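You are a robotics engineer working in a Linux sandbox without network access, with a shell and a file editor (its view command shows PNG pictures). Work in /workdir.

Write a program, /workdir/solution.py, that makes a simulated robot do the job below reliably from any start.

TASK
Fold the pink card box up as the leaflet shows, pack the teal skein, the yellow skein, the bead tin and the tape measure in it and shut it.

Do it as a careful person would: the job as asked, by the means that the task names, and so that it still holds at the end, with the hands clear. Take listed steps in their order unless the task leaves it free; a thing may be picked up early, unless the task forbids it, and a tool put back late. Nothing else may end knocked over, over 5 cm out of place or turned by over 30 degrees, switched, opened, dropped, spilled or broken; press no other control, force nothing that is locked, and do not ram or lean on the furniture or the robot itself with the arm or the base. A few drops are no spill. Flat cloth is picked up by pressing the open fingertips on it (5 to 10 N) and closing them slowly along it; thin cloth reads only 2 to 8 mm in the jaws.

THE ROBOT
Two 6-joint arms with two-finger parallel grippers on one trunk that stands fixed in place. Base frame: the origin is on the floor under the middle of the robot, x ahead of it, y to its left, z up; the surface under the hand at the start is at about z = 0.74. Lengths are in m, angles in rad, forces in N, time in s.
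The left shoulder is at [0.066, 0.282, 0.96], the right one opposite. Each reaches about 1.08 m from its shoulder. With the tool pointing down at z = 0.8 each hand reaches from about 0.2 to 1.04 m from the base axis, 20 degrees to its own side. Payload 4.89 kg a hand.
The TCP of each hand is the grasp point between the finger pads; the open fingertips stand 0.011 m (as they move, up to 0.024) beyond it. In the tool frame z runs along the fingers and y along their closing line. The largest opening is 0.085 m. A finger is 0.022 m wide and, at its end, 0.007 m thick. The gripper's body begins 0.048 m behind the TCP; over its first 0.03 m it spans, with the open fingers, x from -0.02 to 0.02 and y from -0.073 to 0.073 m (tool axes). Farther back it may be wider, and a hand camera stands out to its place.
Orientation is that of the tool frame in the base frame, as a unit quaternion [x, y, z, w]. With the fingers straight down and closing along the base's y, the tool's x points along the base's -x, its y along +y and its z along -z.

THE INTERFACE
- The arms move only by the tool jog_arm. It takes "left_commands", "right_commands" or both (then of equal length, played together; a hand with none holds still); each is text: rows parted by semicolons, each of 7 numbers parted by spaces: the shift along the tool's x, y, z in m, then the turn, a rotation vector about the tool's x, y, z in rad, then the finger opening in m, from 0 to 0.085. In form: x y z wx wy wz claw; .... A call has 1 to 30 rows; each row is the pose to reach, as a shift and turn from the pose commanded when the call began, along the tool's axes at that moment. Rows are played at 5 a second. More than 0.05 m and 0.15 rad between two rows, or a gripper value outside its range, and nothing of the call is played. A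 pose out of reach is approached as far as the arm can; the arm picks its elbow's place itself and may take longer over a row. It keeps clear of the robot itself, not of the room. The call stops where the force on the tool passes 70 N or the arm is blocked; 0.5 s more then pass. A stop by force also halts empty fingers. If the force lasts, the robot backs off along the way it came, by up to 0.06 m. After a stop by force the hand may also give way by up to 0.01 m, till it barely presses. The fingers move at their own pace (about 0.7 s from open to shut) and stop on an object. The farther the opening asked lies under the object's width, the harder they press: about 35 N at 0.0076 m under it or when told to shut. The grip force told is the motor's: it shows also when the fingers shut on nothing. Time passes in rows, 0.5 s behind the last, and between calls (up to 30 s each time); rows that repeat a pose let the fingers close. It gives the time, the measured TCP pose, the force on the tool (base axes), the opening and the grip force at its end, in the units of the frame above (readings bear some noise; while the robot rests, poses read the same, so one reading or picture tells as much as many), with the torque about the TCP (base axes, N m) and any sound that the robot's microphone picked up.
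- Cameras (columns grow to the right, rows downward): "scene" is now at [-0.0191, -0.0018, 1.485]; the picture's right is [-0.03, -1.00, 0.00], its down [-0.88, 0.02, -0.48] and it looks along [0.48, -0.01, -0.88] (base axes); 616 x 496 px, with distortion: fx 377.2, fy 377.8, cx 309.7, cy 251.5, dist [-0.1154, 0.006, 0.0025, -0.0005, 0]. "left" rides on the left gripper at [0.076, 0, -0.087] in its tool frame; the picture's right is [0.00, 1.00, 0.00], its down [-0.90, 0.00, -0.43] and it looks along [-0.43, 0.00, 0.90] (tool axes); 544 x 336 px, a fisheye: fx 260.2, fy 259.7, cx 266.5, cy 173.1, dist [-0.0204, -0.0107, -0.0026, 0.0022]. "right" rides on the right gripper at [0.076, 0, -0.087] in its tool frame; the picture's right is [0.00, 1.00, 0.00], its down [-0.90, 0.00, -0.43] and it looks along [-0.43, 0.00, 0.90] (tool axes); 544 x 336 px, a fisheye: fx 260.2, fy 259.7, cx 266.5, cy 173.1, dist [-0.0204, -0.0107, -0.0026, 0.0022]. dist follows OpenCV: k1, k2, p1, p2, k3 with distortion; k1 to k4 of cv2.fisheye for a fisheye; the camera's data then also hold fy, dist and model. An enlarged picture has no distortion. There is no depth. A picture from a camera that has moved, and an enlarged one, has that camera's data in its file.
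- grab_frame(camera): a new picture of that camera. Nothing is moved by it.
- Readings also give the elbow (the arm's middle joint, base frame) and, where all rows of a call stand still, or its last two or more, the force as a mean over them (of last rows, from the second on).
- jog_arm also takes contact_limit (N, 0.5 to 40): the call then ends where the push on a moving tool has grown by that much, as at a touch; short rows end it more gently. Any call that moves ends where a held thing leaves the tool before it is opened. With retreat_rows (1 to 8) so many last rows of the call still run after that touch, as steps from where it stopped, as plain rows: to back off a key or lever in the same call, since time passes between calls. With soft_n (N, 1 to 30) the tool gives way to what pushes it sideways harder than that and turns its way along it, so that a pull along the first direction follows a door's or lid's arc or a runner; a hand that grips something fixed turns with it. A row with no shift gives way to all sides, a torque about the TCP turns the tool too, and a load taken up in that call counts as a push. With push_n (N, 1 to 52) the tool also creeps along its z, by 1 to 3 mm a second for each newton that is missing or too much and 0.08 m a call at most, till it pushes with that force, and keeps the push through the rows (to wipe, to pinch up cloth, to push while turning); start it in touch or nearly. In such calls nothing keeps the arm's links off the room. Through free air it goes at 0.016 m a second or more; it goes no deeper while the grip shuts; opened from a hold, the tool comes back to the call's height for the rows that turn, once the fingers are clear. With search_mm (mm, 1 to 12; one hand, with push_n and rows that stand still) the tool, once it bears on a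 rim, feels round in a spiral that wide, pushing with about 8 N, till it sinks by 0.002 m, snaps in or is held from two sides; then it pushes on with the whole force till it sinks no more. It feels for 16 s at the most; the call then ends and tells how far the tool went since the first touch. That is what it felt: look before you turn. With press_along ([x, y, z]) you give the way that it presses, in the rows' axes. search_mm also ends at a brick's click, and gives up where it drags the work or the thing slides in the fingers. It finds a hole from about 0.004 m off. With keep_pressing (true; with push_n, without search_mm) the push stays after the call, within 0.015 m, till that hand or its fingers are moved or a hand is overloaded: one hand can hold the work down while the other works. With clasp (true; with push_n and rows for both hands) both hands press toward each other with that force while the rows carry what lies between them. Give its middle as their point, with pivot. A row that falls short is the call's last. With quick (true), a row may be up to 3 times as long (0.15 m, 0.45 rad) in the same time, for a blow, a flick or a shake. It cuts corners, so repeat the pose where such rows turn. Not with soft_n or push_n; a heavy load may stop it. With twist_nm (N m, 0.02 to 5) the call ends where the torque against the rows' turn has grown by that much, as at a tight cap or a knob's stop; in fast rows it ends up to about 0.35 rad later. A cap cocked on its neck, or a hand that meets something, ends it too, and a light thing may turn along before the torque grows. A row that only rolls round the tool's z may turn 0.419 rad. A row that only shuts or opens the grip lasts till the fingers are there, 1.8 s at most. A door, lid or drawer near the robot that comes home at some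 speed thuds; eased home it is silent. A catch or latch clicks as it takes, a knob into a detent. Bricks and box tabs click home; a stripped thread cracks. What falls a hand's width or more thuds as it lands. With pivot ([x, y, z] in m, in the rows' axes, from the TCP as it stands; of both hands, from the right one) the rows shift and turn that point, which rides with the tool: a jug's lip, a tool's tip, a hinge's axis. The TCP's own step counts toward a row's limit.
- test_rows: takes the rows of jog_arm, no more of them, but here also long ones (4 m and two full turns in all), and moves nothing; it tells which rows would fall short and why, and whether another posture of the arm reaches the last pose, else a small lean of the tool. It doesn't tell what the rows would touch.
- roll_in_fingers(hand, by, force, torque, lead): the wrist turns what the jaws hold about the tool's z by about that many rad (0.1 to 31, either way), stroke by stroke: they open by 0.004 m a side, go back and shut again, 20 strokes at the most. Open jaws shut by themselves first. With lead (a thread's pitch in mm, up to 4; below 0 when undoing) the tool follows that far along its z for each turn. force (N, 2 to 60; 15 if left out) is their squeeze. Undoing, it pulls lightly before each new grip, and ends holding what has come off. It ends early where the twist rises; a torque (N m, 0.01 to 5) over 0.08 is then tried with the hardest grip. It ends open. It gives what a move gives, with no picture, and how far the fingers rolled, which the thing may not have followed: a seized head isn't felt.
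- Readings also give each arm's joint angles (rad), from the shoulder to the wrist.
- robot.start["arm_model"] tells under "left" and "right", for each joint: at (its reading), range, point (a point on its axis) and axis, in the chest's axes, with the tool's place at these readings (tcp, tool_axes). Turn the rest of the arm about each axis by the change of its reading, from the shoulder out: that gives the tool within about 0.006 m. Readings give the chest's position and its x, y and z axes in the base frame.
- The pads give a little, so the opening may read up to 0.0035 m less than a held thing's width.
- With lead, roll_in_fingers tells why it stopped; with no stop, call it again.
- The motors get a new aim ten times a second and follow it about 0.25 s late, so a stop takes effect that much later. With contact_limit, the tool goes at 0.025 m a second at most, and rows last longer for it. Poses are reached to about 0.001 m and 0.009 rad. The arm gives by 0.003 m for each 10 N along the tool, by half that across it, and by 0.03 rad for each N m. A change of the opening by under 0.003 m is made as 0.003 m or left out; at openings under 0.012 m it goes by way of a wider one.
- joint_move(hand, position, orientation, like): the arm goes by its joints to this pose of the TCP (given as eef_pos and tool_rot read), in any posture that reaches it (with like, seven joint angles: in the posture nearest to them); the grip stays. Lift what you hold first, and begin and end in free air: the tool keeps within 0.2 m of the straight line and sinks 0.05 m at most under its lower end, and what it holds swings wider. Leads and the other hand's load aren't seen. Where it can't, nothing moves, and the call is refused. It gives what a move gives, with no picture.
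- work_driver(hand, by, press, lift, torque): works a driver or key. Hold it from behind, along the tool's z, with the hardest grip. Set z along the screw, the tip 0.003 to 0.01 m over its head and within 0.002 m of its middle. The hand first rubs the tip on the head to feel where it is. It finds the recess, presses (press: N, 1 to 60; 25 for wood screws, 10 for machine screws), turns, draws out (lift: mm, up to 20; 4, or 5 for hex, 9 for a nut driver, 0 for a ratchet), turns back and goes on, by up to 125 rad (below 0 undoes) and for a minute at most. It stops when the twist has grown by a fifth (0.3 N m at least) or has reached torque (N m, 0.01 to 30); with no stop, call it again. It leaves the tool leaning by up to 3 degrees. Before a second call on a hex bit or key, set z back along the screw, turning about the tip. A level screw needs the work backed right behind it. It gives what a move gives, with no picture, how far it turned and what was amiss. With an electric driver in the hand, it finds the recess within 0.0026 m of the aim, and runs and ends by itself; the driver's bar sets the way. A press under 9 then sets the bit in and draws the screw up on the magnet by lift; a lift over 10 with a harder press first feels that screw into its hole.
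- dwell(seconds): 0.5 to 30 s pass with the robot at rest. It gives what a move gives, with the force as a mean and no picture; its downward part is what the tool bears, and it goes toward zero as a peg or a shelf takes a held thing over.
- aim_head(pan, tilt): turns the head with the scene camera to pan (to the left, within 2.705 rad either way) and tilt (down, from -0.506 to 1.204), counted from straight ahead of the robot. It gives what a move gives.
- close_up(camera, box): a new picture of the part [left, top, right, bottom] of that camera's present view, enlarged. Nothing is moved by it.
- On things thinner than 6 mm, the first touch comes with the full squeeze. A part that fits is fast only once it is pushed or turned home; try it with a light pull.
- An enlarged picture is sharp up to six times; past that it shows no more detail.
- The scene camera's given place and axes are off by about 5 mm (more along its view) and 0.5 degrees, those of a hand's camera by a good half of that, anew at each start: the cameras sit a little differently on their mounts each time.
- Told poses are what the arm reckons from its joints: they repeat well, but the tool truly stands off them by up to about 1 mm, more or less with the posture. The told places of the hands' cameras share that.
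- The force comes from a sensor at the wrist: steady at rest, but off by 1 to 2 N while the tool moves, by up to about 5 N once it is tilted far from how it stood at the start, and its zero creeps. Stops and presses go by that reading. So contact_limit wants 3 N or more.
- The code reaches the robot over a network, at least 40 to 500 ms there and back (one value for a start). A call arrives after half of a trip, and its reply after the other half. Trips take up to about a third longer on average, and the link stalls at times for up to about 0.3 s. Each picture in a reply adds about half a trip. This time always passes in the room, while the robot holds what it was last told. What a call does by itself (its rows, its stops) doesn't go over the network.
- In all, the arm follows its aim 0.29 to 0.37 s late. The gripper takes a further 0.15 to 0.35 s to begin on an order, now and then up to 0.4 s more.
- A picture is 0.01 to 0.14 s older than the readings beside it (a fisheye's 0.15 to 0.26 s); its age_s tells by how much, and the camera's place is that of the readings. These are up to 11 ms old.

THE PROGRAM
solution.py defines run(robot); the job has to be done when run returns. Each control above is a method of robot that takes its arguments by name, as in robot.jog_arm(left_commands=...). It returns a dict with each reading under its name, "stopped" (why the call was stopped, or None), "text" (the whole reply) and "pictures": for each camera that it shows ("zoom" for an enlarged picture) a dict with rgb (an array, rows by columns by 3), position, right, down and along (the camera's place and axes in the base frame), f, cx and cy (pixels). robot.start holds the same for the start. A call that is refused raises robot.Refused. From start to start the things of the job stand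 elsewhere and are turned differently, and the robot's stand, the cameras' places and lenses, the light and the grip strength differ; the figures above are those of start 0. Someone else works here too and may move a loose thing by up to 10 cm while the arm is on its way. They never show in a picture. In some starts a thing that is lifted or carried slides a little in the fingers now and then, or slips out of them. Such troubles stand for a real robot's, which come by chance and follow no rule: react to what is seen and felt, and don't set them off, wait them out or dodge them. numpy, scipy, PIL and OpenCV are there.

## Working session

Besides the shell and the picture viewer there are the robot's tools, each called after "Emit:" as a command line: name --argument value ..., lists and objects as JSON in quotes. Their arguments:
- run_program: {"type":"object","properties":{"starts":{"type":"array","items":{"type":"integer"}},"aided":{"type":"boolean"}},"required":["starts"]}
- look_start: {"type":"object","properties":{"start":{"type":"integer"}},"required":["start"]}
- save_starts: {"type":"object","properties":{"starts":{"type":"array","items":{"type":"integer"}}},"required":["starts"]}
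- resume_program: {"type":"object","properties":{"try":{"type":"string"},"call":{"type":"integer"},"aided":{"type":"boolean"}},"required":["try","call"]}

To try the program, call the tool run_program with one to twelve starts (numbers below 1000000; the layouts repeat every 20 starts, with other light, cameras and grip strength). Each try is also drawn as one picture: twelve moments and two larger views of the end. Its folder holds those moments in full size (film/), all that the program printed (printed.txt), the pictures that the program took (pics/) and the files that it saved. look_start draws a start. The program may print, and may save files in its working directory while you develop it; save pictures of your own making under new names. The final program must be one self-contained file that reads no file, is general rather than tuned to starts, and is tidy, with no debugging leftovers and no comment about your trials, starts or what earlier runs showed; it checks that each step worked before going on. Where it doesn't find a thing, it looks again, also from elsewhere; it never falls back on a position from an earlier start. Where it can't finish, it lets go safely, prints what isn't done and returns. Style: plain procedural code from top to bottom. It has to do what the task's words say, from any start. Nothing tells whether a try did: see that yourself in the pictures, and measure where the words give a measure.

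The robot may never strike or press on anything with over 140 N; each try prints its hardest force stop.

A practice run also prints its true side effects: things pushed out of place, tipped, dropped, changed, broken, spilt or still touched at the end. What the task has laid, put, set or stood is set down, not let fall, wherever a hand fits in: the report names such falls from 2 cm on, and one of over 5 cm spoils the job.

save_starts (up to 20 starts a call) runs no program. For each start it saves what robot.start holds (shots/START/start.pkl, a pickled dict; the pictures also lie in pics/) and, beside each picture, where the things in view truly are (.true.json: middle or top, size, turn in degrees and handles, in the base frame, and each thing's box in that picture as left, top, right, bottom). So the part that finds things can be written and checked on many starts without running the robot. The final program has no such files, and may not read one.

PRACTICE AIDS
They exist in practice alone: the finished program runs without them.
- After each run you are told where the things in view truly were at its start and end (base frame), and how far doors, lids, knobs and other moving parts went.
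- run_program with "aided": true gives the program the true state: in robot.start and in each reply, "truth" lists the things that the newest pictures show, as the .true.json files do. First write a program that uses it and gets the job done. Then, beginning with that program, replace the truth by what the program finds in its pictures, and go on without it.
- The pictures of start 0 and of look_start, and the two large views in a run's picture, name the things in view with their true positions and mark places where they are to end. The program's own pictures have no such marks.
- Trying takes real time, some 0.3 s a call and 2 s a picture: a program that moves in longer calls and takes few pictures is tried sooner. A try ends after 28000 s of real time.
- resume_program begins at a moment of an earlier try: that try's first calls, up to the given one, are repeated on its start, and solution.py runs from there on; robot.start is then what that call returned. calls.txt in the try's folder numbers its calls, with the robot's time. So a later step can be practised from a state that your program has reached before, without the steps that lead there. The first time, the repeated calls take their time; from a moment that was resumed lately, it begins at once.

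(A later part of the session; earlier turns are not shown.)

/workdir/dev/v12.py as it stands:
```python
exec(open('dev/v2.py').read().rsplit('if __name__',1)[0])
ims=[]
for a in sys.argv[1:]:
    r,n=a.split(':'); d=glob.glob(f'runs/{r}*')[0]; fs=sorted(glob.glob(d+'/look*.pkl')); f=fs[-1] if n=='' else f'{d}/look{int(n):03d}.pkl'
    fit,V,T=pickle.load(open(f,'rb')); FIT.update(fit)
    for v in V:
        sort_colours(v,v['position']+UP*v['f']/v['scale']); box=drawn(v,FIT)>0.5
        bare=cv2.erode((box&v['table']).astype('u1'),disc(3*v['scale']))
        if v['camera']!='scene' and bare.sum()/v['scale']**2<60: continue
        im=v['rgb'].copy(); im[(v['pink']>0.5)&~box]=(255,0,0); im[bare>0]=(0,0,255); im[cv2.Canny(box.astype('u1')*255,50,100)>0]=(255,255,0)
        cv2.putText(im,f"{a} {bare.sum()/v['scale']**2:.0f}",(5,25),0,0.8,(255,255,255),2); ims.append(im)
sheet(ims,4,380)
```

Emit:
run_program --starts '[15,0,8]' --aided true

```text
start 15: the program ran to its end; ended at 1001 s after 409 calls; force stops 0; side effects: none; picture: runs/042_start15/film.png
truly, at the start (base frame, m): pink card box middle [0.748, 0.062, 0.741], turned -59.0 degrees; skein middle [0.58, 0.311, 0.757], turned -102.0 degrees; pink card box inside top [0.749, 0.063, 0.743], turned -59.0 degrees; skein middle [0.656, 0.288, 0.757], turned -111.0 degrees; bead tin middle [0.738, -0.287, 0.756], turned -100.0 degrees; tape measure middle [0.659, -0.264, 0.754], turned -78.0 degrees; notions board middle [0.698, -0.274, 0.743], turned -108.0 degrees; skein board middle [0.618, 0.3, 0.743], turned -107.0 degrees; pink card box left front ear middle [0.618, 0.107, 0.741], turned to -0.0 degrees (shut 90.0, open 0.0); pink card box left side middle [0.693, 0.152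, 0.741], turned to -0.0 degrees (shut 90.0, open 0.0); pink card box right front ear middle [0.728, -0.074, 0.741], turned to -0.0 degrees (shut 90.0, open 0.0); pink card box left back ear middle [0.766, 0.196, 0.741], turned to 0.0 degrees (shut 90.0, open 0.0); pink card box wall top middle [0.651, 0.003, 0.741], turned to -0.0 degrees (shut 90.0, open 0.0); pink card box inner wall middle [0.628, -0.011, 0.741], turned to 0.0 degrees (shut 90.0, open 0.0); pink card box front wall middle [0.674, 0.017, 0.741], turned to -0.0 degrees (shut 90.0, open 0.0); pink card box right side middle [0.802, -0.029, 0.741], turned to -0.0 degrees (shut 90.0, open 0.0)
truly, at the end (base frame, m): pink card box middle [0.565, 0.069, 0.741], turned -90.0 degrees; skein middle [0.575, 0.015, 0.754], turned -178.0 degrees; pink card box inside top [0.567, 0.069, 0.743], turned -90.0 degrees; skein middle [0.578, 0.121, 0.754], turned 178.0 degrees; bead tin middle [0.6, 0.068, 0.753], turned -99.0 degrees; tape measure middle [0.548, 0.066, 0.751], turned -43.0 degrees; pink card box left lid wing middle [0.569, 0.145, 0.772], turned to 91.4 degrees (shut 90.0, open 0.0); pink card box left side middle [0.565, 0.15, 0.766], turned to 89.5 degrees (shut 90.0, open 0.0); pink card box left front ear middle [0.506, 0.121, 0.766], turned to 89.6 degrees (shut 90.0, open 0.0); pink card box wall top middle [0.506, 0.068, 0.79], turned to 90.0 degrees (shut 90.0, open 0.0); skein board middle [0.618, 0.3, 0.743], turned -107.0 degrees; pink card box lid middle [0.572, 0.069, 0.789], turned to 92.8 degrees (shut 90.0, open 0.0); pink card box lid flap middle [0.515, 0.068, 0.77], turned to 86.8 degrees (shut 90.0, open 0.0); pink card box front wall middle [0.503, 0.068, 0.766], turned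 to 89.4 degrees (shut 90.0, open 0.0); pink card box inner wall middle [0.51, 0.068, 0.766], turned to 89.1 degrees (shut 90.0, open 0.0); pink card box left back ear middle [0.623, 0.124, 0.766], turned to 89.4 degrees (shut 90.0, open 0.0)
truly, parts that move: pink card box left front ear turns from 90 (shut) to 0 (open) degrees: -0 at the start, -5.3 to 137.5 on the way, 89.6 at the end; pink card box left side turns from 90 (shut) to 0 (open) degrees: -0 at the start, -0 to 137.1 on the way, 89.5 at the end; pink card box right front ear turns from 90 (shut) to 0 (open) degrees: -0 at the start, -5.1 to 138.7 on the way, 89.6 at the end; pink card box left back ear turns from 90 (shut) to 0 (open) degrees: 0 at the start, -5.3 to 139.9 on the way, 89.4 at the end; pink card box wall top turns from 90 (shut) to 0 (open) degrees: -0 at the start, -0.1 to 91.9 on the way, 90 at the end; pink card box inner wall turns from 90 (shut) to 0 (open) degrees: 0 at the start, 0 to 140.8 on the way, 89.1 at the end; pink card box front wall turns from 90 (shut) to 0 (open) degrees: -0 at the start, -0 to 90.5 on the way, 89.4 at the end; pink card box right side turns from 90 (shut) to 0 (open) degrees: -0 at the start, -0 to 136.9 on the way, 89.5 at the end
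[0]0     25 survey (747.8 61.3 -58.8) err(-0.2 -0.7 0.2) z 739.8 edge 500
[1]25 [2]43 [3]74 [4]94 [5]114 [6]133 [7]151     169 ['heard: click, click']
[8]177 [9]207 [10]239 [11]257 [12]287 While packing the teal skein: the thing in the hand did not come down where it should
[13]330 [14]348 [15]366 [16]384

start 0: the program ran to its end; ended at 975 s after 444 calls; force stops 1, the hardest at 92 N; side effects: none; picture: runs/042_start0/film.png
truly, at the start (base frame, m): pink card box middle [0.408, 0.028, 0.741], turned -86.0 degrees; skein middle [0.39, 0.311, 0.757], turned 140.0 degrees; pink card box inside top [0.41, 0.028, 0.743], turned -86.0 degrees; skein middle [0.334, 0.254, 0.757], turned 131.0 degrees; bead tin middle [0.411, -0.368, 0.756], turned -170.0 degrees; tape measure middle [0.405, -0.285, 0.754], turned -148.0 degrees; pink card box right lid wing middle [0.584, -0.054, 0.741], turned to 0.0 degrees (shut 90.0, open 0.0); pink card box right back ear middle [0.501, -0.071, 0.741], turned to 0.0 degrees (shut 90.0, open 0.0); pink card box right side middle [0.416, -0.078, 0.741], turned to -0.0 degrees (shut 90.0, open 0.0); notions board middle [0.409, -0.326, 0.743], turned -178.0 degrees; pink card box left lid wing middle [0.57, 0.135, 0.741], turned to 0.0 degrees (shut 90.0, open 0.0); pink card box left back ear middle [0.485, 0.139, 0.741], turned to 0.0 degrees (shut 90.0, open 0.0); box leaflet middle [0.786, 0.09, 0.873], turned -83.0 degrees; pink card box lid middle [0.574, 0.04, 0.741], turned to -0.0 degrees (shut 90.0, open 0.0); pink card box back wall middle [0.494, 0.034, 0.741], turned to -0.0 degrees (shut 90.0, open 0.0); pink card box lid flap middle [0.65, 0.046, 0.741], turned to 0.0 degrees (shut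 90.0, open 0.0)
truly, at the end (base frame, m): pink card box middle [0.427, 0.05, 0.741], turned -90.0 degrees; skein middle [0.437, 0.0, 0.754], turned -178.0 degrees; pink card box inside top [0.429, 0.05, 0.743], turned -90.0 degrees; skein middle [0.436, 0.103, 0.754], turned 180.0 degrees; tape measure middle [0.406, 0.047, 0.751], turned -133.0 degrees; notions board middle [0.409, -0.326, 0.743], turned -178.0 degrees; pink card box left lid wing middle [0.431, 0.126, 0.771], turned to 92.2 degrees (shut 90.0, open 0.0); skein board middle [0.362, 0.283, 0.743], turned 135.0 degrees; pink card box left side middle [0.427, 0.131, 0.766], turned to 89.6 degrees (shut 90.0, open 0.0); pink card box left back ear middle [0.485, 0.104, 0.766], turned to 89.4 degrees (shut 90.0, open 0.0); pink card box lid middle [0.434, 0.05, 0.789], turned to 93.0 degrees (shut 90.0, open 0.0); pink card box left front ear middle [0.369, 0.102, 0.766], turned to 89.6 degrees (shut 90.0, open 0.0); pink card box wall top middle [0.368, 0.05, 0.79], turned to 90.4 degrees (shut 90.0, open 0.0); pink card box back wall middle [0.49, 0.05, 0.766], turned to 87.4 degrees (shut 90.0, open 0.0); pink card box lid flap middle [0.377, 0.05, 0.769], turned to 86.6 degrees (shut 90.0, open 0.0); pink card box inner wall middle [0.372, 0.05, 0.766], turned to 88.8 degrees (shut 90.0, open 0.0)
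truly, parts that move: pink card box right lid wing turns from 90 (shut) to 0 (open) degrees: 0 at the start, 0 to 154.8 on the way, 89.8 at the end; pink card box right back ear turns from 90 (shut) to 0 (open) degrees: 0 at the start, -1.3 to 139.7 on the way, 89.4 at the end; pink card box right side turns from 90 (shut) to 0 (open) degrees: -0 at the start, -0 to 134.9 on the way, 89.6 at the end; pink card box left lid wing turns from 90 (shut) to 0 (open) degrees: 0 at the start, 0 to 160.1 on the way, 92.2 at the end; pink card box left back ear turns from 90 (shut) to 0 (open) degrees: 0 at the start, -4.1 to 139.7 on the way, 89.4 at the end; pink card box lid turns from 90 (shut) to 0 (open) degrees: -0 at the start, -0 to 93 on the way, 93 at the end; pink card box back wall turns from 90 (shut) to 0 (open) degrees: -0 at the start, -0.3 to 90.5 on the way, 87.4 at the end; pink card box lid flap turns from 90 (shut) to 0 (open) degrees: 0 at the start, 0 to 111.4 on the way, 86.6 at the end
[0]0     25 survey (407.6 27.9 -85.7) err(-0.4 -0.1 0.3) z 739.9 edge 200
[1]25 [2]44 [3]76 [4]96 [5]116 [6]135 [7]153     172 ['heard: click, click']
[8]181 [9]211 [10]229 [11]247 [12]277 While packing the teal skein: the thing in the hand did not come down where it should
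[13]321 [14]339 [15]357 [16]375 While shutting the lid: the holding hand found nothing to press on
While shutting the lid: the box does not look as it should

start 8: the program ran to its end; ended at 917 s after 373 calls; force stops 0; side effects: none; picture: runs/042_start8/film.png
truly, at the start (base frame, m): pink card box middle [0.573, -0.075, 0.741], turned 73.0 degrees; skein middle [0.529, 0.285, 0.757], turned -118.0 degrees; pink card box inside top [0.571, -0.074, 0.743], turned 73.0 degrees; skein middle [0.596, 0.241, 0.757], turned -127.0 degrees; bead tin middle [0.39, -0.357, 0.756], turned 118.0 degrees; tape measure middle [0.467, -0.328, 0.754], turned 140.0 degrees; notions board middle [0.429, -0.343, 0.743], turned 110.0 degrees; pink card box left side middle [0.543, -0.176, 0.741], turned to -0.0 degrees (shut 90.0, open 0.0); pink card box left front ear middle [0.627, -0.201, 0.741], turned to -0.0 degrees (shut 90.0, open 0.0); skein board middle [0.563, 0.263, 0.743], turned -123.0 degrees; pink card box left back ear middle [0.461, -0.152, 0.741], turned to 0.0 degrees (shut 90.0, open 0.0); pink card box front wall middle [0.655, -0.099, 0.741], turned to -0.0 degrees (shut 90.0, open 0.0); pink card box wall top middle [0.681, -0.107, 0.741], turned to -0.0 degrees (shut 90.0, open 0.0); pink card box inner wall middle [0.707, -0.115, 0.741], turned to 0.0 degrees (shut 90.0, open 0.0); pink card box left lid wing middle [0.384, -0.117, 0.741], turned to 0.0 degrees (shut 90.0, open 0.0); pink card box back wall middle [0.491, -0.05, 0.741], turned to -0.0 degrees (shut 90.0, open 0.0)
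truly, at the end (base frame, m): pink card box middle [0.52, -0.018, 0.741], turned -91.0 degrees; skein middle [0.53, -0.071, 0.754], turned -178.0 degrees; pink card box inside top [0.522, -0.018, 0.743], turned -91.0 degrees; skein middle [0.531, 0.035, 0.754], turned 174.0 degrees; notions board middle [0.429, -0.343, 0.743], turned 110.0 degrees; skein board middle [0.563, 0.263, 0.743], turned -123.0 degrees; pink card box right lid wing middle [0.523, -0.095, 0.771], turned to 92.8 degrees (shut 90.0, open 0.0); pink card box right side middle [0.518, -0.1, 0.766], turned to 89.6 degrees (shut 90.0, open 0.0); pink card box right front ear middle [0.461, -0.069, 0.766], turned to 89.6 degrees (shut 90.0, open 0.0); pink card box left lid wing middle [0.527, 0.058, 0.771], turned to 92.5 degrees (shut 90.0, open 0.0); pink card box left side middle [0.522, 0.063, 0.766], turned to 89.6 degrees (shut 90.0, open 0.0); pink card box right back ear middle [0.577, -0.074, 0.766], turned to 89.4 degrees (shut 90.0, open 0.0); pink card box wall top middle [0.462, -0.017, 0.79], turned to 84.3 degrees (shut 90.0, open 0.0); pink card box lid middle [0.527, -0.018, 0.789], turned to 93.3 degrees (shut 90.0, open 0.0); pink card box left front ear middle [0.463, 0.036, 0.766], turned to 89.6 degrees (shut 90.0, open 0.0); pink card box lid flap middle [0.47, -0.017, 0.769], turned to 86.4 degrees (shut 90.0, open 0.0)
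truly, parts that move: pink card box left side turns from 90 (shut) to 0 (open) degrees: -0 at the start, -0 to 135.1 on the way, 89.6 at the end; pink card box left front ear turns from 90 (shut) to 0 (open) degrees: -0 at the start, -1.5 to 138.3 on the way, 89.6 at the end; pink card box left back ear turns from 90 (shut) to 0 (open) degrees: 0 at the start, -1.5 to 138.7 on the way, 89.4 at the end; pink card box front wall turns from 90 (shut) to 0 (open) degrees: -0 at the start, -0 to 91.6 on the way, 89.4 at the end; pink card box wall top turns from 90 (shut) to 0 (open) degrees: -0 at the start, -0.2 to 86.2 on the way, 84.3 at the end; pink card box inner wall turns from 90 (shut) to 0 (open) degrees: 0 at the start, 0 to 142 on the way, 94.8 at the end; pink card box left lid wing turns from 90 (shut) to 0 (open) degrees: 0 at the start, 0 to 158.8 on the way, 92.5 at the end; pink card box back wall turns from 90 (shut) to 0 (open) degrees: -0 at the start, -0.7 to 90.5 on the way, 87.4 at the end
[0]0     25 survey (573.3 -74.8 73.5) err(0.3 0.2 0.5) z 739.3 edge 300
[1]25 [2]44 [3]78 [4]98 [5]118 [6]137 [7]155     174 ['heard: click, click']
[8]182 [9]200 [10]218 [11]236 [12]254 While packing the teal skein: the left hand did not reach its place
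While packing the teal skein: the left hand did not reach its place
[13]294 [14]312 [15]330 [16]348
```

```bash
cd /workdir; cat > dev/tr <<'E'
#!/bin/bash
# dev/tr RUN from to
awk -v a=$2 -v b=$3 '$1>=a&&$1<=b' runs/$1*/trace.txt | grep -v "^[0-9]*     (" | sed -E 's/ front 90.*rbe [0-9]*\/?[0-9]*//; s/\.[0-9]([ )])/\1/g; s/ \| /|/; s/stopped in //; s/:[0-9]+ l/ l/; s/[lr]\(-?(2[4-9]|3[0-9])[0-9] -?[0-9]+ 3[12][0-9]\) F\([^)]*\) w[0-9]+/-/g' | cut -c1-${4:-170}
E
chmod +x dev/tr; dev/tr 042_start0 277 339; echo; dev/tr 042_start8 254 280
```

```text
277 look(0) (401 -2 -90) err(0 -0 -0) rw 90/90
278 spot scene teal skein ('(387 316)', '(-318 -14)', -39)
279 over_thing l(-76 80 176) F(-0 -1 -2) w35|r(56 -57 170) F(-0 0 -0) w0 g142  
280 over_thing l(-317 -15 89) F(0 -1 0) w85|r(57 -57 170) F(0 0 -0) w0 g347  
281 spot left teal skein ('(390 312)', '(-314 -11)', -39)
282 pick_up l(-314 -11 38) F(0 -1 -1) w46|r(57 -57 170) F(-0 0 -0) w0 g357  
283 pick_up l(-314 -10 6) F(0 -0 -0) w46|r(57 -57 170) F(-0 -0 0) w0 g364 row 13 (left hand): the force on the tool changed by as muc 
284 pick_up l(-314 -12 13) F(0 -1 -0) w30|r(57 -57 170) F(-0 -0 0) w0 g362  
285 pack l(-314 -11 45) F(-0 -0 -1) w30|r(56 -57 170) F(-0 -0 -0) w0 g355  
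286 pack l(-149 8 45) F(-0 -1 -0) w30|r(57 -57 170) F(-0 -0 -0) w0 g196  
287 pack l(-149 7 71) F(-0 -0 -0) w30|r(57 -57 170) F(-0 0 -0) w0 g190  
288 pack l(48 8 71) F(-8 -0 0) w30|r(59 -57 170) F(7 0 -1) w0 g30  
291 look(0) (400 -1 -90) err(-0 0 -0) rw 87/90
292 pack l(51 7 57) F(-12 -9 26) w30|r(61 -57 161) F(12 9 -27) w0 g30  
293 set_down l(52 7 56) F(-3 -1 0) w30|r(63 -56 159) F(2 0 -1) w0 g31 row 3 (left hand): the force on the tool changed by as much 
294 put_back l(51 7 72) F(-0 -0 -1) w30|r(62 -56 160) F(-0 0 -0) w0 g35  
295 put_back l(-314 -13 45) F(-0 -1 -1) w30|r(62 -56 160) F(-0 -0 -0) w0 g357  
296 set_down l(-313 -10 13) F(0 0 0) w30|r(62 -56 160) F(0 -0 0) w0 g363 row 13 (left hand): the force on the tool changed by as muc 
297 set_down l(-313 -11 14) F(-0 -1 -0) w36|r(62 -56 160) F(0 -0 -0) w0 g363  
298 rise l(-314 -10 179) F(0 -1 -1) w36|r(62 -56 160) F(0 -0 -0) w0 g366  
299 let_go l(-314 -10 211) F(0 -0 -0) w48|r(78 -56 184) F(-0 0 -0) w12 g383  
300 park -|- g491  
301 park -|- g490  
303 look(0) (401 -1 -90) err(-0 0 -0) rw 91/90
304 spot scene teal skein ('(393 312)', '(-314 -9)', -40)
305 over_thing l(-314 -10 89) F(0 -0 -0) w85|- g567  
306 spot left teal skein ('(392 311)', '(-313 -10)', -39)
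307 pick_up l(-313 -10 37) F(0 -1 -0) w46|- g572  
308 pick_up l(-313 -10 6) F(0 -0 -0) w46|- g579 row 13 (left hand): the force on the tool changed by as muc 
309 pick_up l(-313 -10 14) F(-0 -0 -0) w30|- g577  
310 pack l(-313 -10 45) F(-0 -1 -0) w30|- g570  
311 pack l(-150 9 45) F(-0 -1 -1) w30|- g411  
312 pack l(-150 8 71) F(-0 -0 -0) w30|- g406  
313 pack l(50 9 70) F(-0 -1 -0) w30|- g213  
315 look(0) (400 -1 -90) err(-0 0 -0) rw 91/90
316 pack l(49 9 47) F(-0 -1 -0) w30|- g226  
317 set_down l(49 9 10) F(0 -0 -0) w30|- g243 row 15 (left hand): the force on the tool changed by as muc 
318 set_down l(49 9 11) F(0 -0 -1) w36|- g243  
319 rise l(49 10 190) F(0 -1 -0) w36|- g204  
320 spot left teal skein ('(408 -53)', '(51 8)', 0)
321 park -|- g490  
322 spot scene yellow skein ('(334 255)', '(-256 -66)', -49)
323 over_thing l(-255 -66 89) F(0 -0 -0) w85|- g521  
324 spot left yellow skein ('(334 254)', '(-256 -66)', -48)
325 pick_up l(-255 -66 38) F(0 -1 0) w46|- g530  
326 pick_up l(-255 -67 6) F(0 -0 0) w47|- g537 row 13 (left hand): the force on the tool changed by as muc 
327 pick_up l(-255 -66 13) F(0 -1 -0) w30|- g532  
328 pack l(-255 -67 45) F(-0 -1 -1) w30|- g525  
329 pack l(-149 8 44) F(0 -1 -0) w30|- g410  
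330 pack l(-149 8 71) F(0 -1 -1) w30|- g403  
331 pack l(-50 9 70) F(-0 -0 -0) w30|- g308  
333 look(0) (401 -4 -90) err(0 0 -0) rw 90/90
334 pack l(-50 8 47) F(0 -1 -1) w30|- g312  
335 set_down l(-49 9 10) F(-0 -0 0) w30|- g324 row 15 (left hand): the force on the tool changed by as muc 
336 set_down l(-49 9 11) F(-0 -0 -0) w36|- g324  
337 rise l(-49 8 171) F(-0 -1 -0) w36|- g292  
338 spot left yellow skein ('(407 48)', '(-53 6)', 0)
339 park -|- g491  

254 look(0) (522 -18 -91) err(0 -0 -0) rw 92/93
255 spot scene teal skein ('(530 285)', '(-304 -0)', 60)
256 over_thing l(-57 -57 176) F(-1 -0 -0) w0|r(74 82 171) F(-1 2 -1) w35 g142  
257 over_thing l(-304 1 90) F(-1 -0 -0) w85|r(74 82 171) F(-0 2 -1) w35 g297  
258 spot left teal skein ('(530 285)', '(-303 -0)', 61)
259 pick_up l(-303 -1 37) F(-1 0 -0) w46|r(74 82 171) F(-1 1 -1) w35 g283  
260 pick_up l(-303 -1 6) F(-1 0 -0) w46|r(74 82 171) F(-0 2 -1) w35 g294 row 13 (left hand): the force on the tool changed by as muc 
261 pick_up l(-303 -0 13) F(-1 0 -1) w30|r(74 82 171) F(-0 2 -0) w35 g291  
262 pack l(-304 -0 46) F(-1 0 -1) w30|r(74 82 171) F(-0 2 -1) w35 g281  
263 pack l(-150 9 45) F(-2 0 -0) w30|r(74 82 171) F(-1 2 -1) w35 g173  
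264 pack l(-150 8 71) F(-1 -0 -1) w30|r(74 82 171) F(-1 2 -0) w35 g158  
265 pack l(-12 10 70) F(-18 -0 -1) w30|r(78 83 171) F(14 2 0) w34 g65  
266 put_back l(-302 -0 63) F(-1 -0 -0) w30|r(74 83 171) F(-1 2 -0) w35 g269  
267 put_back l(-302 -0 72) F(-1 -0 -1) w30|r(74 82 171) F(-1 1 -0) w35 g267  
268 put_back l(-303 -0 43) F(-1 0 -0) w30|r(74 82 171) F(-1 1 -0) w35 g281  
269 set_down l(-303 -0 13) F(-1 -0 -0) w30|r(74 82 171) F(-1 2 -1) w35 g291 row 12 (left hand): the force on the tool changed by as muc 
270 set_down l(-303 -0 14) F(-1 0 -0) w36|r(74 82 171) F(-0 1 -1) w35 g291  
271 rise l(-304 -1 176) F(-1 0 -1) w36|r(74 82 171) F(-0 1 -1) w35 g278  
272 let_go l(-304 -0 208) F(-1 -0 -1) w48|r(73 64 197) F(-0 2 -0) w47 g274  
273 park -|- g488  
274 park -|- g490  
276 look(0) (522 -18 -91) err(0 -0 -0) rw 92/93
277 spot scene teal skein ('(530 285)', '(-303 0)', 60)
278 over_thing l(-302 -0 90) F(-1 0 -0) w85|- g538  
279 spot left teal skein ('(530 284)', '(-303 0)', 61)
280 pick_up l(-302 1 38) F(-1 0 -0) w46|- g525  
```

```bash
cd /workdir; dev/tr 042_start0 375 444 200
```

```text
375 park -|- g490  
376 approach l(-35 -58 174) F(-1 -2 -2) w0|r(8 203 176) F(0 0 1) w0 g290  
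377 approach l(-34 -58 174) F(-1 -2 -2) w0|r(8 203 176) F(0 1 1) w0 g290  
380 look(3) (401 -2 -90) err(0 -0 -0) rw 90/90
381 approach l(-35 -57 63) F(-0 -1 -2) w0|r(7 202 96) F(0 1 2) w0 g291  
382 hold_down l(-35 -58 55) F(-0 -1 4) w0|r(7 201 96) F(-0 -0 0) w0 g293  
383 let_go l(-42 -77 75) F(0 -0 -0) w12|r(7 211 125) F(-0 0 -1) w12 g323  
384 park l(-42 -77 172) F(-0 -0 -0) w12|r(7 211 174) F(-0 -0 -0) w12 g318  
385 park -|- g487  
386 park -|- g487  
387 park -|- g491  
389 look(0) (403 -0 -91) err(0 0 -0) rw 91/90
390 park -|- g490  
392 approach -|r(82 11 185) F(0 -1 -1) w35 g318  
394 look(0) (403 -0 -91) err(0 0 -0) rw 88/90
395 approach -|r(81 11 25) F(-0 -1 0) w35 g354  
396 slide -|r(81 11 24) F(-0 0 -1) w3 g355  
397 slide -|r(230 25 25) F(-0 0 -2) w3 g495  
398 slide l(-440 59 320) F(1 0 1) w51|r(81 12 24) F(-0 0 -1) w36 g495  
399 rise l(-440 59 320) F(1 0 1) w51|r(81 12 167) F(-0 0 -1) w36 g460  
401 look(357) (410 -150 -89) err(-0 -0 0) rw 90/90
402 let_go l(-440 60 352) F(1 1 0) w63|r(81 11 198) F(-0 0 -1) w48 g461  
403 park l(-440 61 320) F(0 0 1) w50|r(139 59 319) F(-0 -0 -2) w51 g489  
404 park l(-439 60 319) F(0 1 1) w50|r(139 59 320) F(-0 0 -1) w51 g489  
406 look(0) (410 -150 -89) err(-0 -0 0) rw 92/90
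407 park l(-439 64 319) F(0 0 1) w50|r(141 57 319) F(-0 0 -1) w51 g491  
409 approach l(-439 64 320) F(0 0 1) w50|r(80 12 187) F(-0 0 -0) w36 g453  
411 look(0) (410 -150 -89) err(-0 0 0) rw 91/90
412 approach l(-439 59 320) F(0 0 2) w50|r(81 12 25) F(-0 0 -1) w36 g494  
413 slide l(-439 59 320) F(0 0 1) w50|r(81 12 24) F(-0 -0 0) w3 g495  
414 slide l(-440 60 319) F(0 0 1) w50|r(-116 44 25) F(0 -0 -0) w3 g303  
415 slide l(-439 59 319) F(0 0 1) w50|r(-117 32 25) F(0 0 -0) w3 g303  
416 slide -|r(82 12 24) F(-0 0 0) w36 g304  
417 rise -|r(82 12 179) F(-0 -0 -0) w36 g272  
419 look(0) (431 50 -90) err(0 0 -0) rw 89/90
420 approach l(-124 116 246) F(0 1 2) w0|r(58 -22 176) F(0 -0 -1) w0 g225  
421 approach l(-8 194 177) F(0 1 2) w0|r(35 -57 177) F(-0 -1 -2) w0 g281  
424 look(0) (431 50 -90) err(0 0 -0) rw 89/90
425 approach l(-7 194 103) F(0 0 2) w0|r(34 -58 63) F(-0 -1 -1) w0 g285  
426 hold_down l(-7 194 103) F(0 -0 -0) w0|r(34 -57 56) F(0 -0 6) w0 g286  
427 hold_down l(-7 194 103) F(0 0 -0) w0|r(34 -58 54) F(0 -2 6) w0 g287  
428 shut_lid l(-8 13 96) F(1 2 0) w0|r(34 -58 54) F(0 -2 6) w0 g119  
429 shut_lid l(-8 13 97) F(0 1 0) w0|r(11 -65 131) F(0 0 0) w0 g98  
430 shut_lid l(-8 12 96) F(1 0 -0) w0|r(11 -61 107) F(0 0 2) w0 g90  
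431 shut_lid l(-8 58 70) F(0 0 -0) w0|r(11 -61 107) F(0 -0 2) w0 g140  
432 shut_lid l(-7 58 55) F(-0 0 2) w0|r(11 -61 107) F(0 0 2) w0 g145  
433 shut_lid l(-7 57 54) F(2 3 5) w0|r(11 -59 53) F(0 -2 2) w0 g114  
434 shut_lid l(-7 57 53) F(0 2 5) w0|r(92 -139 92) F(-0 0 0) w0 g213  
435 shut_lid l(-7 56 51) F(-1 3 15) w0|r(92 -139 92) F(-0 0 0) w0 g191  
436 shut_lid l(-7 56 51) F(-1 2 15) w0|r(92 -139 92) F(-0 0 0) w0 g191  
437 shut_lid l(-8 54 63) F(-0 -0 -2) w0|r(92 -139 92) F(-0 0 0) w0 g191  
438 shut_lid l(-8 54 161) F(-0 0 -0) w0|r(92 -139 92) F(-0 0 0) w0 g201  
441 look(0) (426 49 -90) err(-0 -0 0) rw 89/90
442 let_go l(-8 55 191) F(0 0 -1) w12|r(90 -147 119) F(0 -0 -0) w12 g210  
443 park -|- g490  
444 park -|- g490  
```

View /workdir/runs/042_start0/film.png

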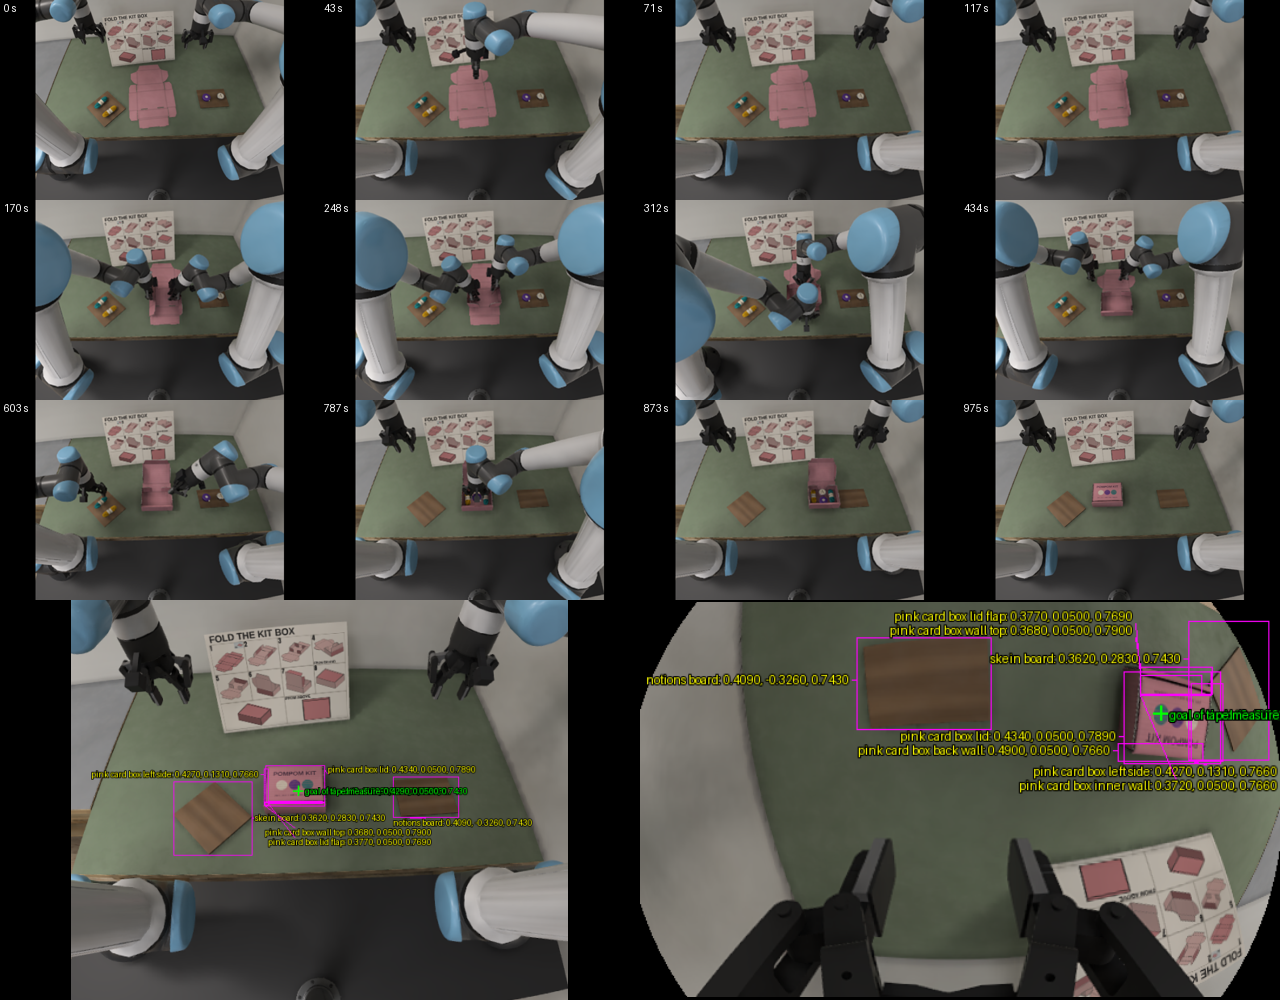

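```bash
cd /workdir; grep -n "stopped" runs/042_start*/trace.txt | grep -v "changed by as much\|changed by as muc\|left the tool" | cut -c1-260; n=$(grep "stopped" runs/042_start0/trace.txt | grep -v "changed by as muc\|left the tool" | head -1 | cut -d' ' -f1); dev/tr 042_start0 $((n-4)) $((n+6)); grep "^$n" runs/042_start0/calls.txt | cut -c1-300; sed -i "s/im\[(v\['pink'\]>0.5)&~box\]=(255,0,0); //" dev/v12.py; python3 dev/v12.py 042_start0:401 042_start0:441 042_start15: ; grep -h "look(" runs/042_start*/trace.txt | grep -o "look([0-9.]*)" | sort | uniq -c | sort -k2 | tr '\n' ' '
```

```text
runs/042_start0/trace.txt:141:174 lock_front_wall:894 l(0.1 -59.9 13.7) F(-1.1 0.7 0.9) w10 | r(59.1 -51.6 49.5) F(-0.6 -0.0 2.3) w0 g78 stopped (right hand): the force on the tool passed its limit at 92 N ( 
runs/042_start0/trace.txt:286:344 pick_up:1097 l(-295.4 65.5 320.3) F(0.9 -1.1 -0.4) w50 | r(362.2 11.4 5.6) F(-0.1 0.3 1.0) w58 g631 stopped in row 13 (right hand): the force on the tool changed by as mu 
runs/042_start0/trace.txt:294:353 set_down:1115 l(-292.6 67.1 320.2) F(-0.6 -0.6 0.1) w50 | r(-0.8 32.8 8.2) F(0.5 0.4 1.8) w42 g284 stopped in row 15 (right hand): the force on the tool changed by as mu 
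runs/042_start0/trace.txt:303:362 pick_up:1097 l(-292.6 67.1 320.3) F(-0.2 -0.8 -0.6) w50 | r(281.6 8.7 5.7) F(0.4 0.4 0.7) w63 g551 stopped in row 14 (right hand): the force on the tool changed by as mu 
runs/042_start0/trace.txt:311:371 set_down:1115 l(-293.0 65.2 320.2) F(-0.1 -0.9 -1.2) w50 | r(0.3 -18.5 6.7) F(0.6 0.8 0.6) w47 g296 stopped in row 15 (right hand): the force on the tool changed by as mu 
runs/042_start15/trace.txt:292:353 pick_up:1097 l(-224.5 -99.4 320.7) F(-0.3 -0.9 1.4) w50 | r(352.4 167.4 5.9) F(1.4 -0.5 0.7) w58 g611 stopped in row 14 (right hand): the force on the tool changed by as mu 
runs/042_start15/trace.txt:300:362 set_down:1115 l(-222.5 -99.1 320.7) F(-0.5 -1.1 1.3) w50 | r(0.1 31.6 8.6) F(3.2 -0.8 1.8) w41 g258 stopped in row 15 (right hand): the force on the tool changed by as mu 
runs/042_start15/trace.txt:309:371 pick_up:1097 l(-222.4 -99.1 320.7) F(-0.9 -1.0 1.4) w50 | r(330.0 88.8 5.9) F(2.0 -0.4 0.9) w63 g557 stopped in row 14 (right hand): the force on the tool changed by as mu 
runs/042_start15/trace.txt:317:380 set_down:1115 l(-222.0 -99.1 320.7) F(-0.8 -0.8 1.3) w50 | r(0.4 -18.5 7.6) F(2.7 -0.4 -0.9) w47 g237 stopped in row 15 (right hand): the force on the tool changed by as mu 
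runs/042_start8/trace.txt:267:317 pick_up:1097 l(-311.1 -59.0 319.7) F(-1.4 -0.0 -1.3) w50 | r(338.3 -124.0 6.7) F(-2.2 1.2 0.7) w58 g624 stopped in row 13 (right hand): the force on the tool changed by as mu 
runs/042_start8/trace.txt:275:326 set_down:1115 l(-308.2 -58.3 319.7) F(-1.8 -0.0 -1.1) w50 | r(0.4 31.7 9.8) F(-0.6 0.1 0.0) w42 g309 stopped in row 15 (right hand): the force on the tool changed by as mu 
runs/042_start8/trace.txt:284:335 pick_up:1097 l(-308.2 -58.3 319.7) F(-1.4 0.5 -1.2) w50 | r(311.6 -44.6 6.5) F(-0.7 1.1 0.7) w63 g591 stopped in row 13 (right hand): the force on the tool changed by as mu 
runs/042_start8/trace.txt:292:344 set_down:1115 l(-308.0 -59.5 319.7) F(-1.6 0.2 -1.4) w50 | r(-0.3 -19.3 8.4) F(-0.5 1.0 0.2) w47 g299 stopped in row 15 (right hand): the force on the tool changed by as mu 
170 lock_front_wall l(0 -56 14) F(0 1 1) w17|r(58 -56 58) F(-0 -0 0) w0 g75 row 6 (left hand): the held thing left the tool; the comman 
171 lock_front_wall l(-0 -58 14) F(-0 1 0) w9|r(58 -56 59) F(0 -1 -2) w0 g74  
172 lock_front_wall l(-0 -58 13) F(0 3 0) w9|r(58 -55 57) F(2 -5 32) w0 g76  ['heard: click, click']
173 lock_front_wall l(-0 -59 13) F(-0 3 0) w10|r(58 -53 54) F(2 -1 50) w0 g79  
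174 lock_front_wall l(0 -59 13) F(-1 0 0) w10|r(59 -51 49) F(-0 -0 2) w0 g78 stopped (right hand): the force on the tool passed its limit at 92 N ( 
175 lock_front_wall l(0 -59 13) F(-0 1 0) w10|r(59 -52 55) F(-0 -1 -2) w0 g78 row 1 (left hand): the held thing left the tool; the comman 
176 lock_front_wall l(-0 -58 13) F(-1 0 1) w10|r(118 -56 75) F(-0 -1 -2) w0 g109  
177 lock_front_wall l(0 -58 14) F(-0 0 1) w30|r(118 -56 74) F(-0 -1 -2) w0 g109  
178 rise l(-0 -58 76) F(-0 1 1) w30|r(117 -56 75) F(0 -1 -2) w0 g129  
174 386.7 s dwell
    106 look(0.0)       1 look(1.5)       1 look(10.0)       1 look(17.7)       1 look(3.0)       1 look(3.3)       1 look(357.7) 
```

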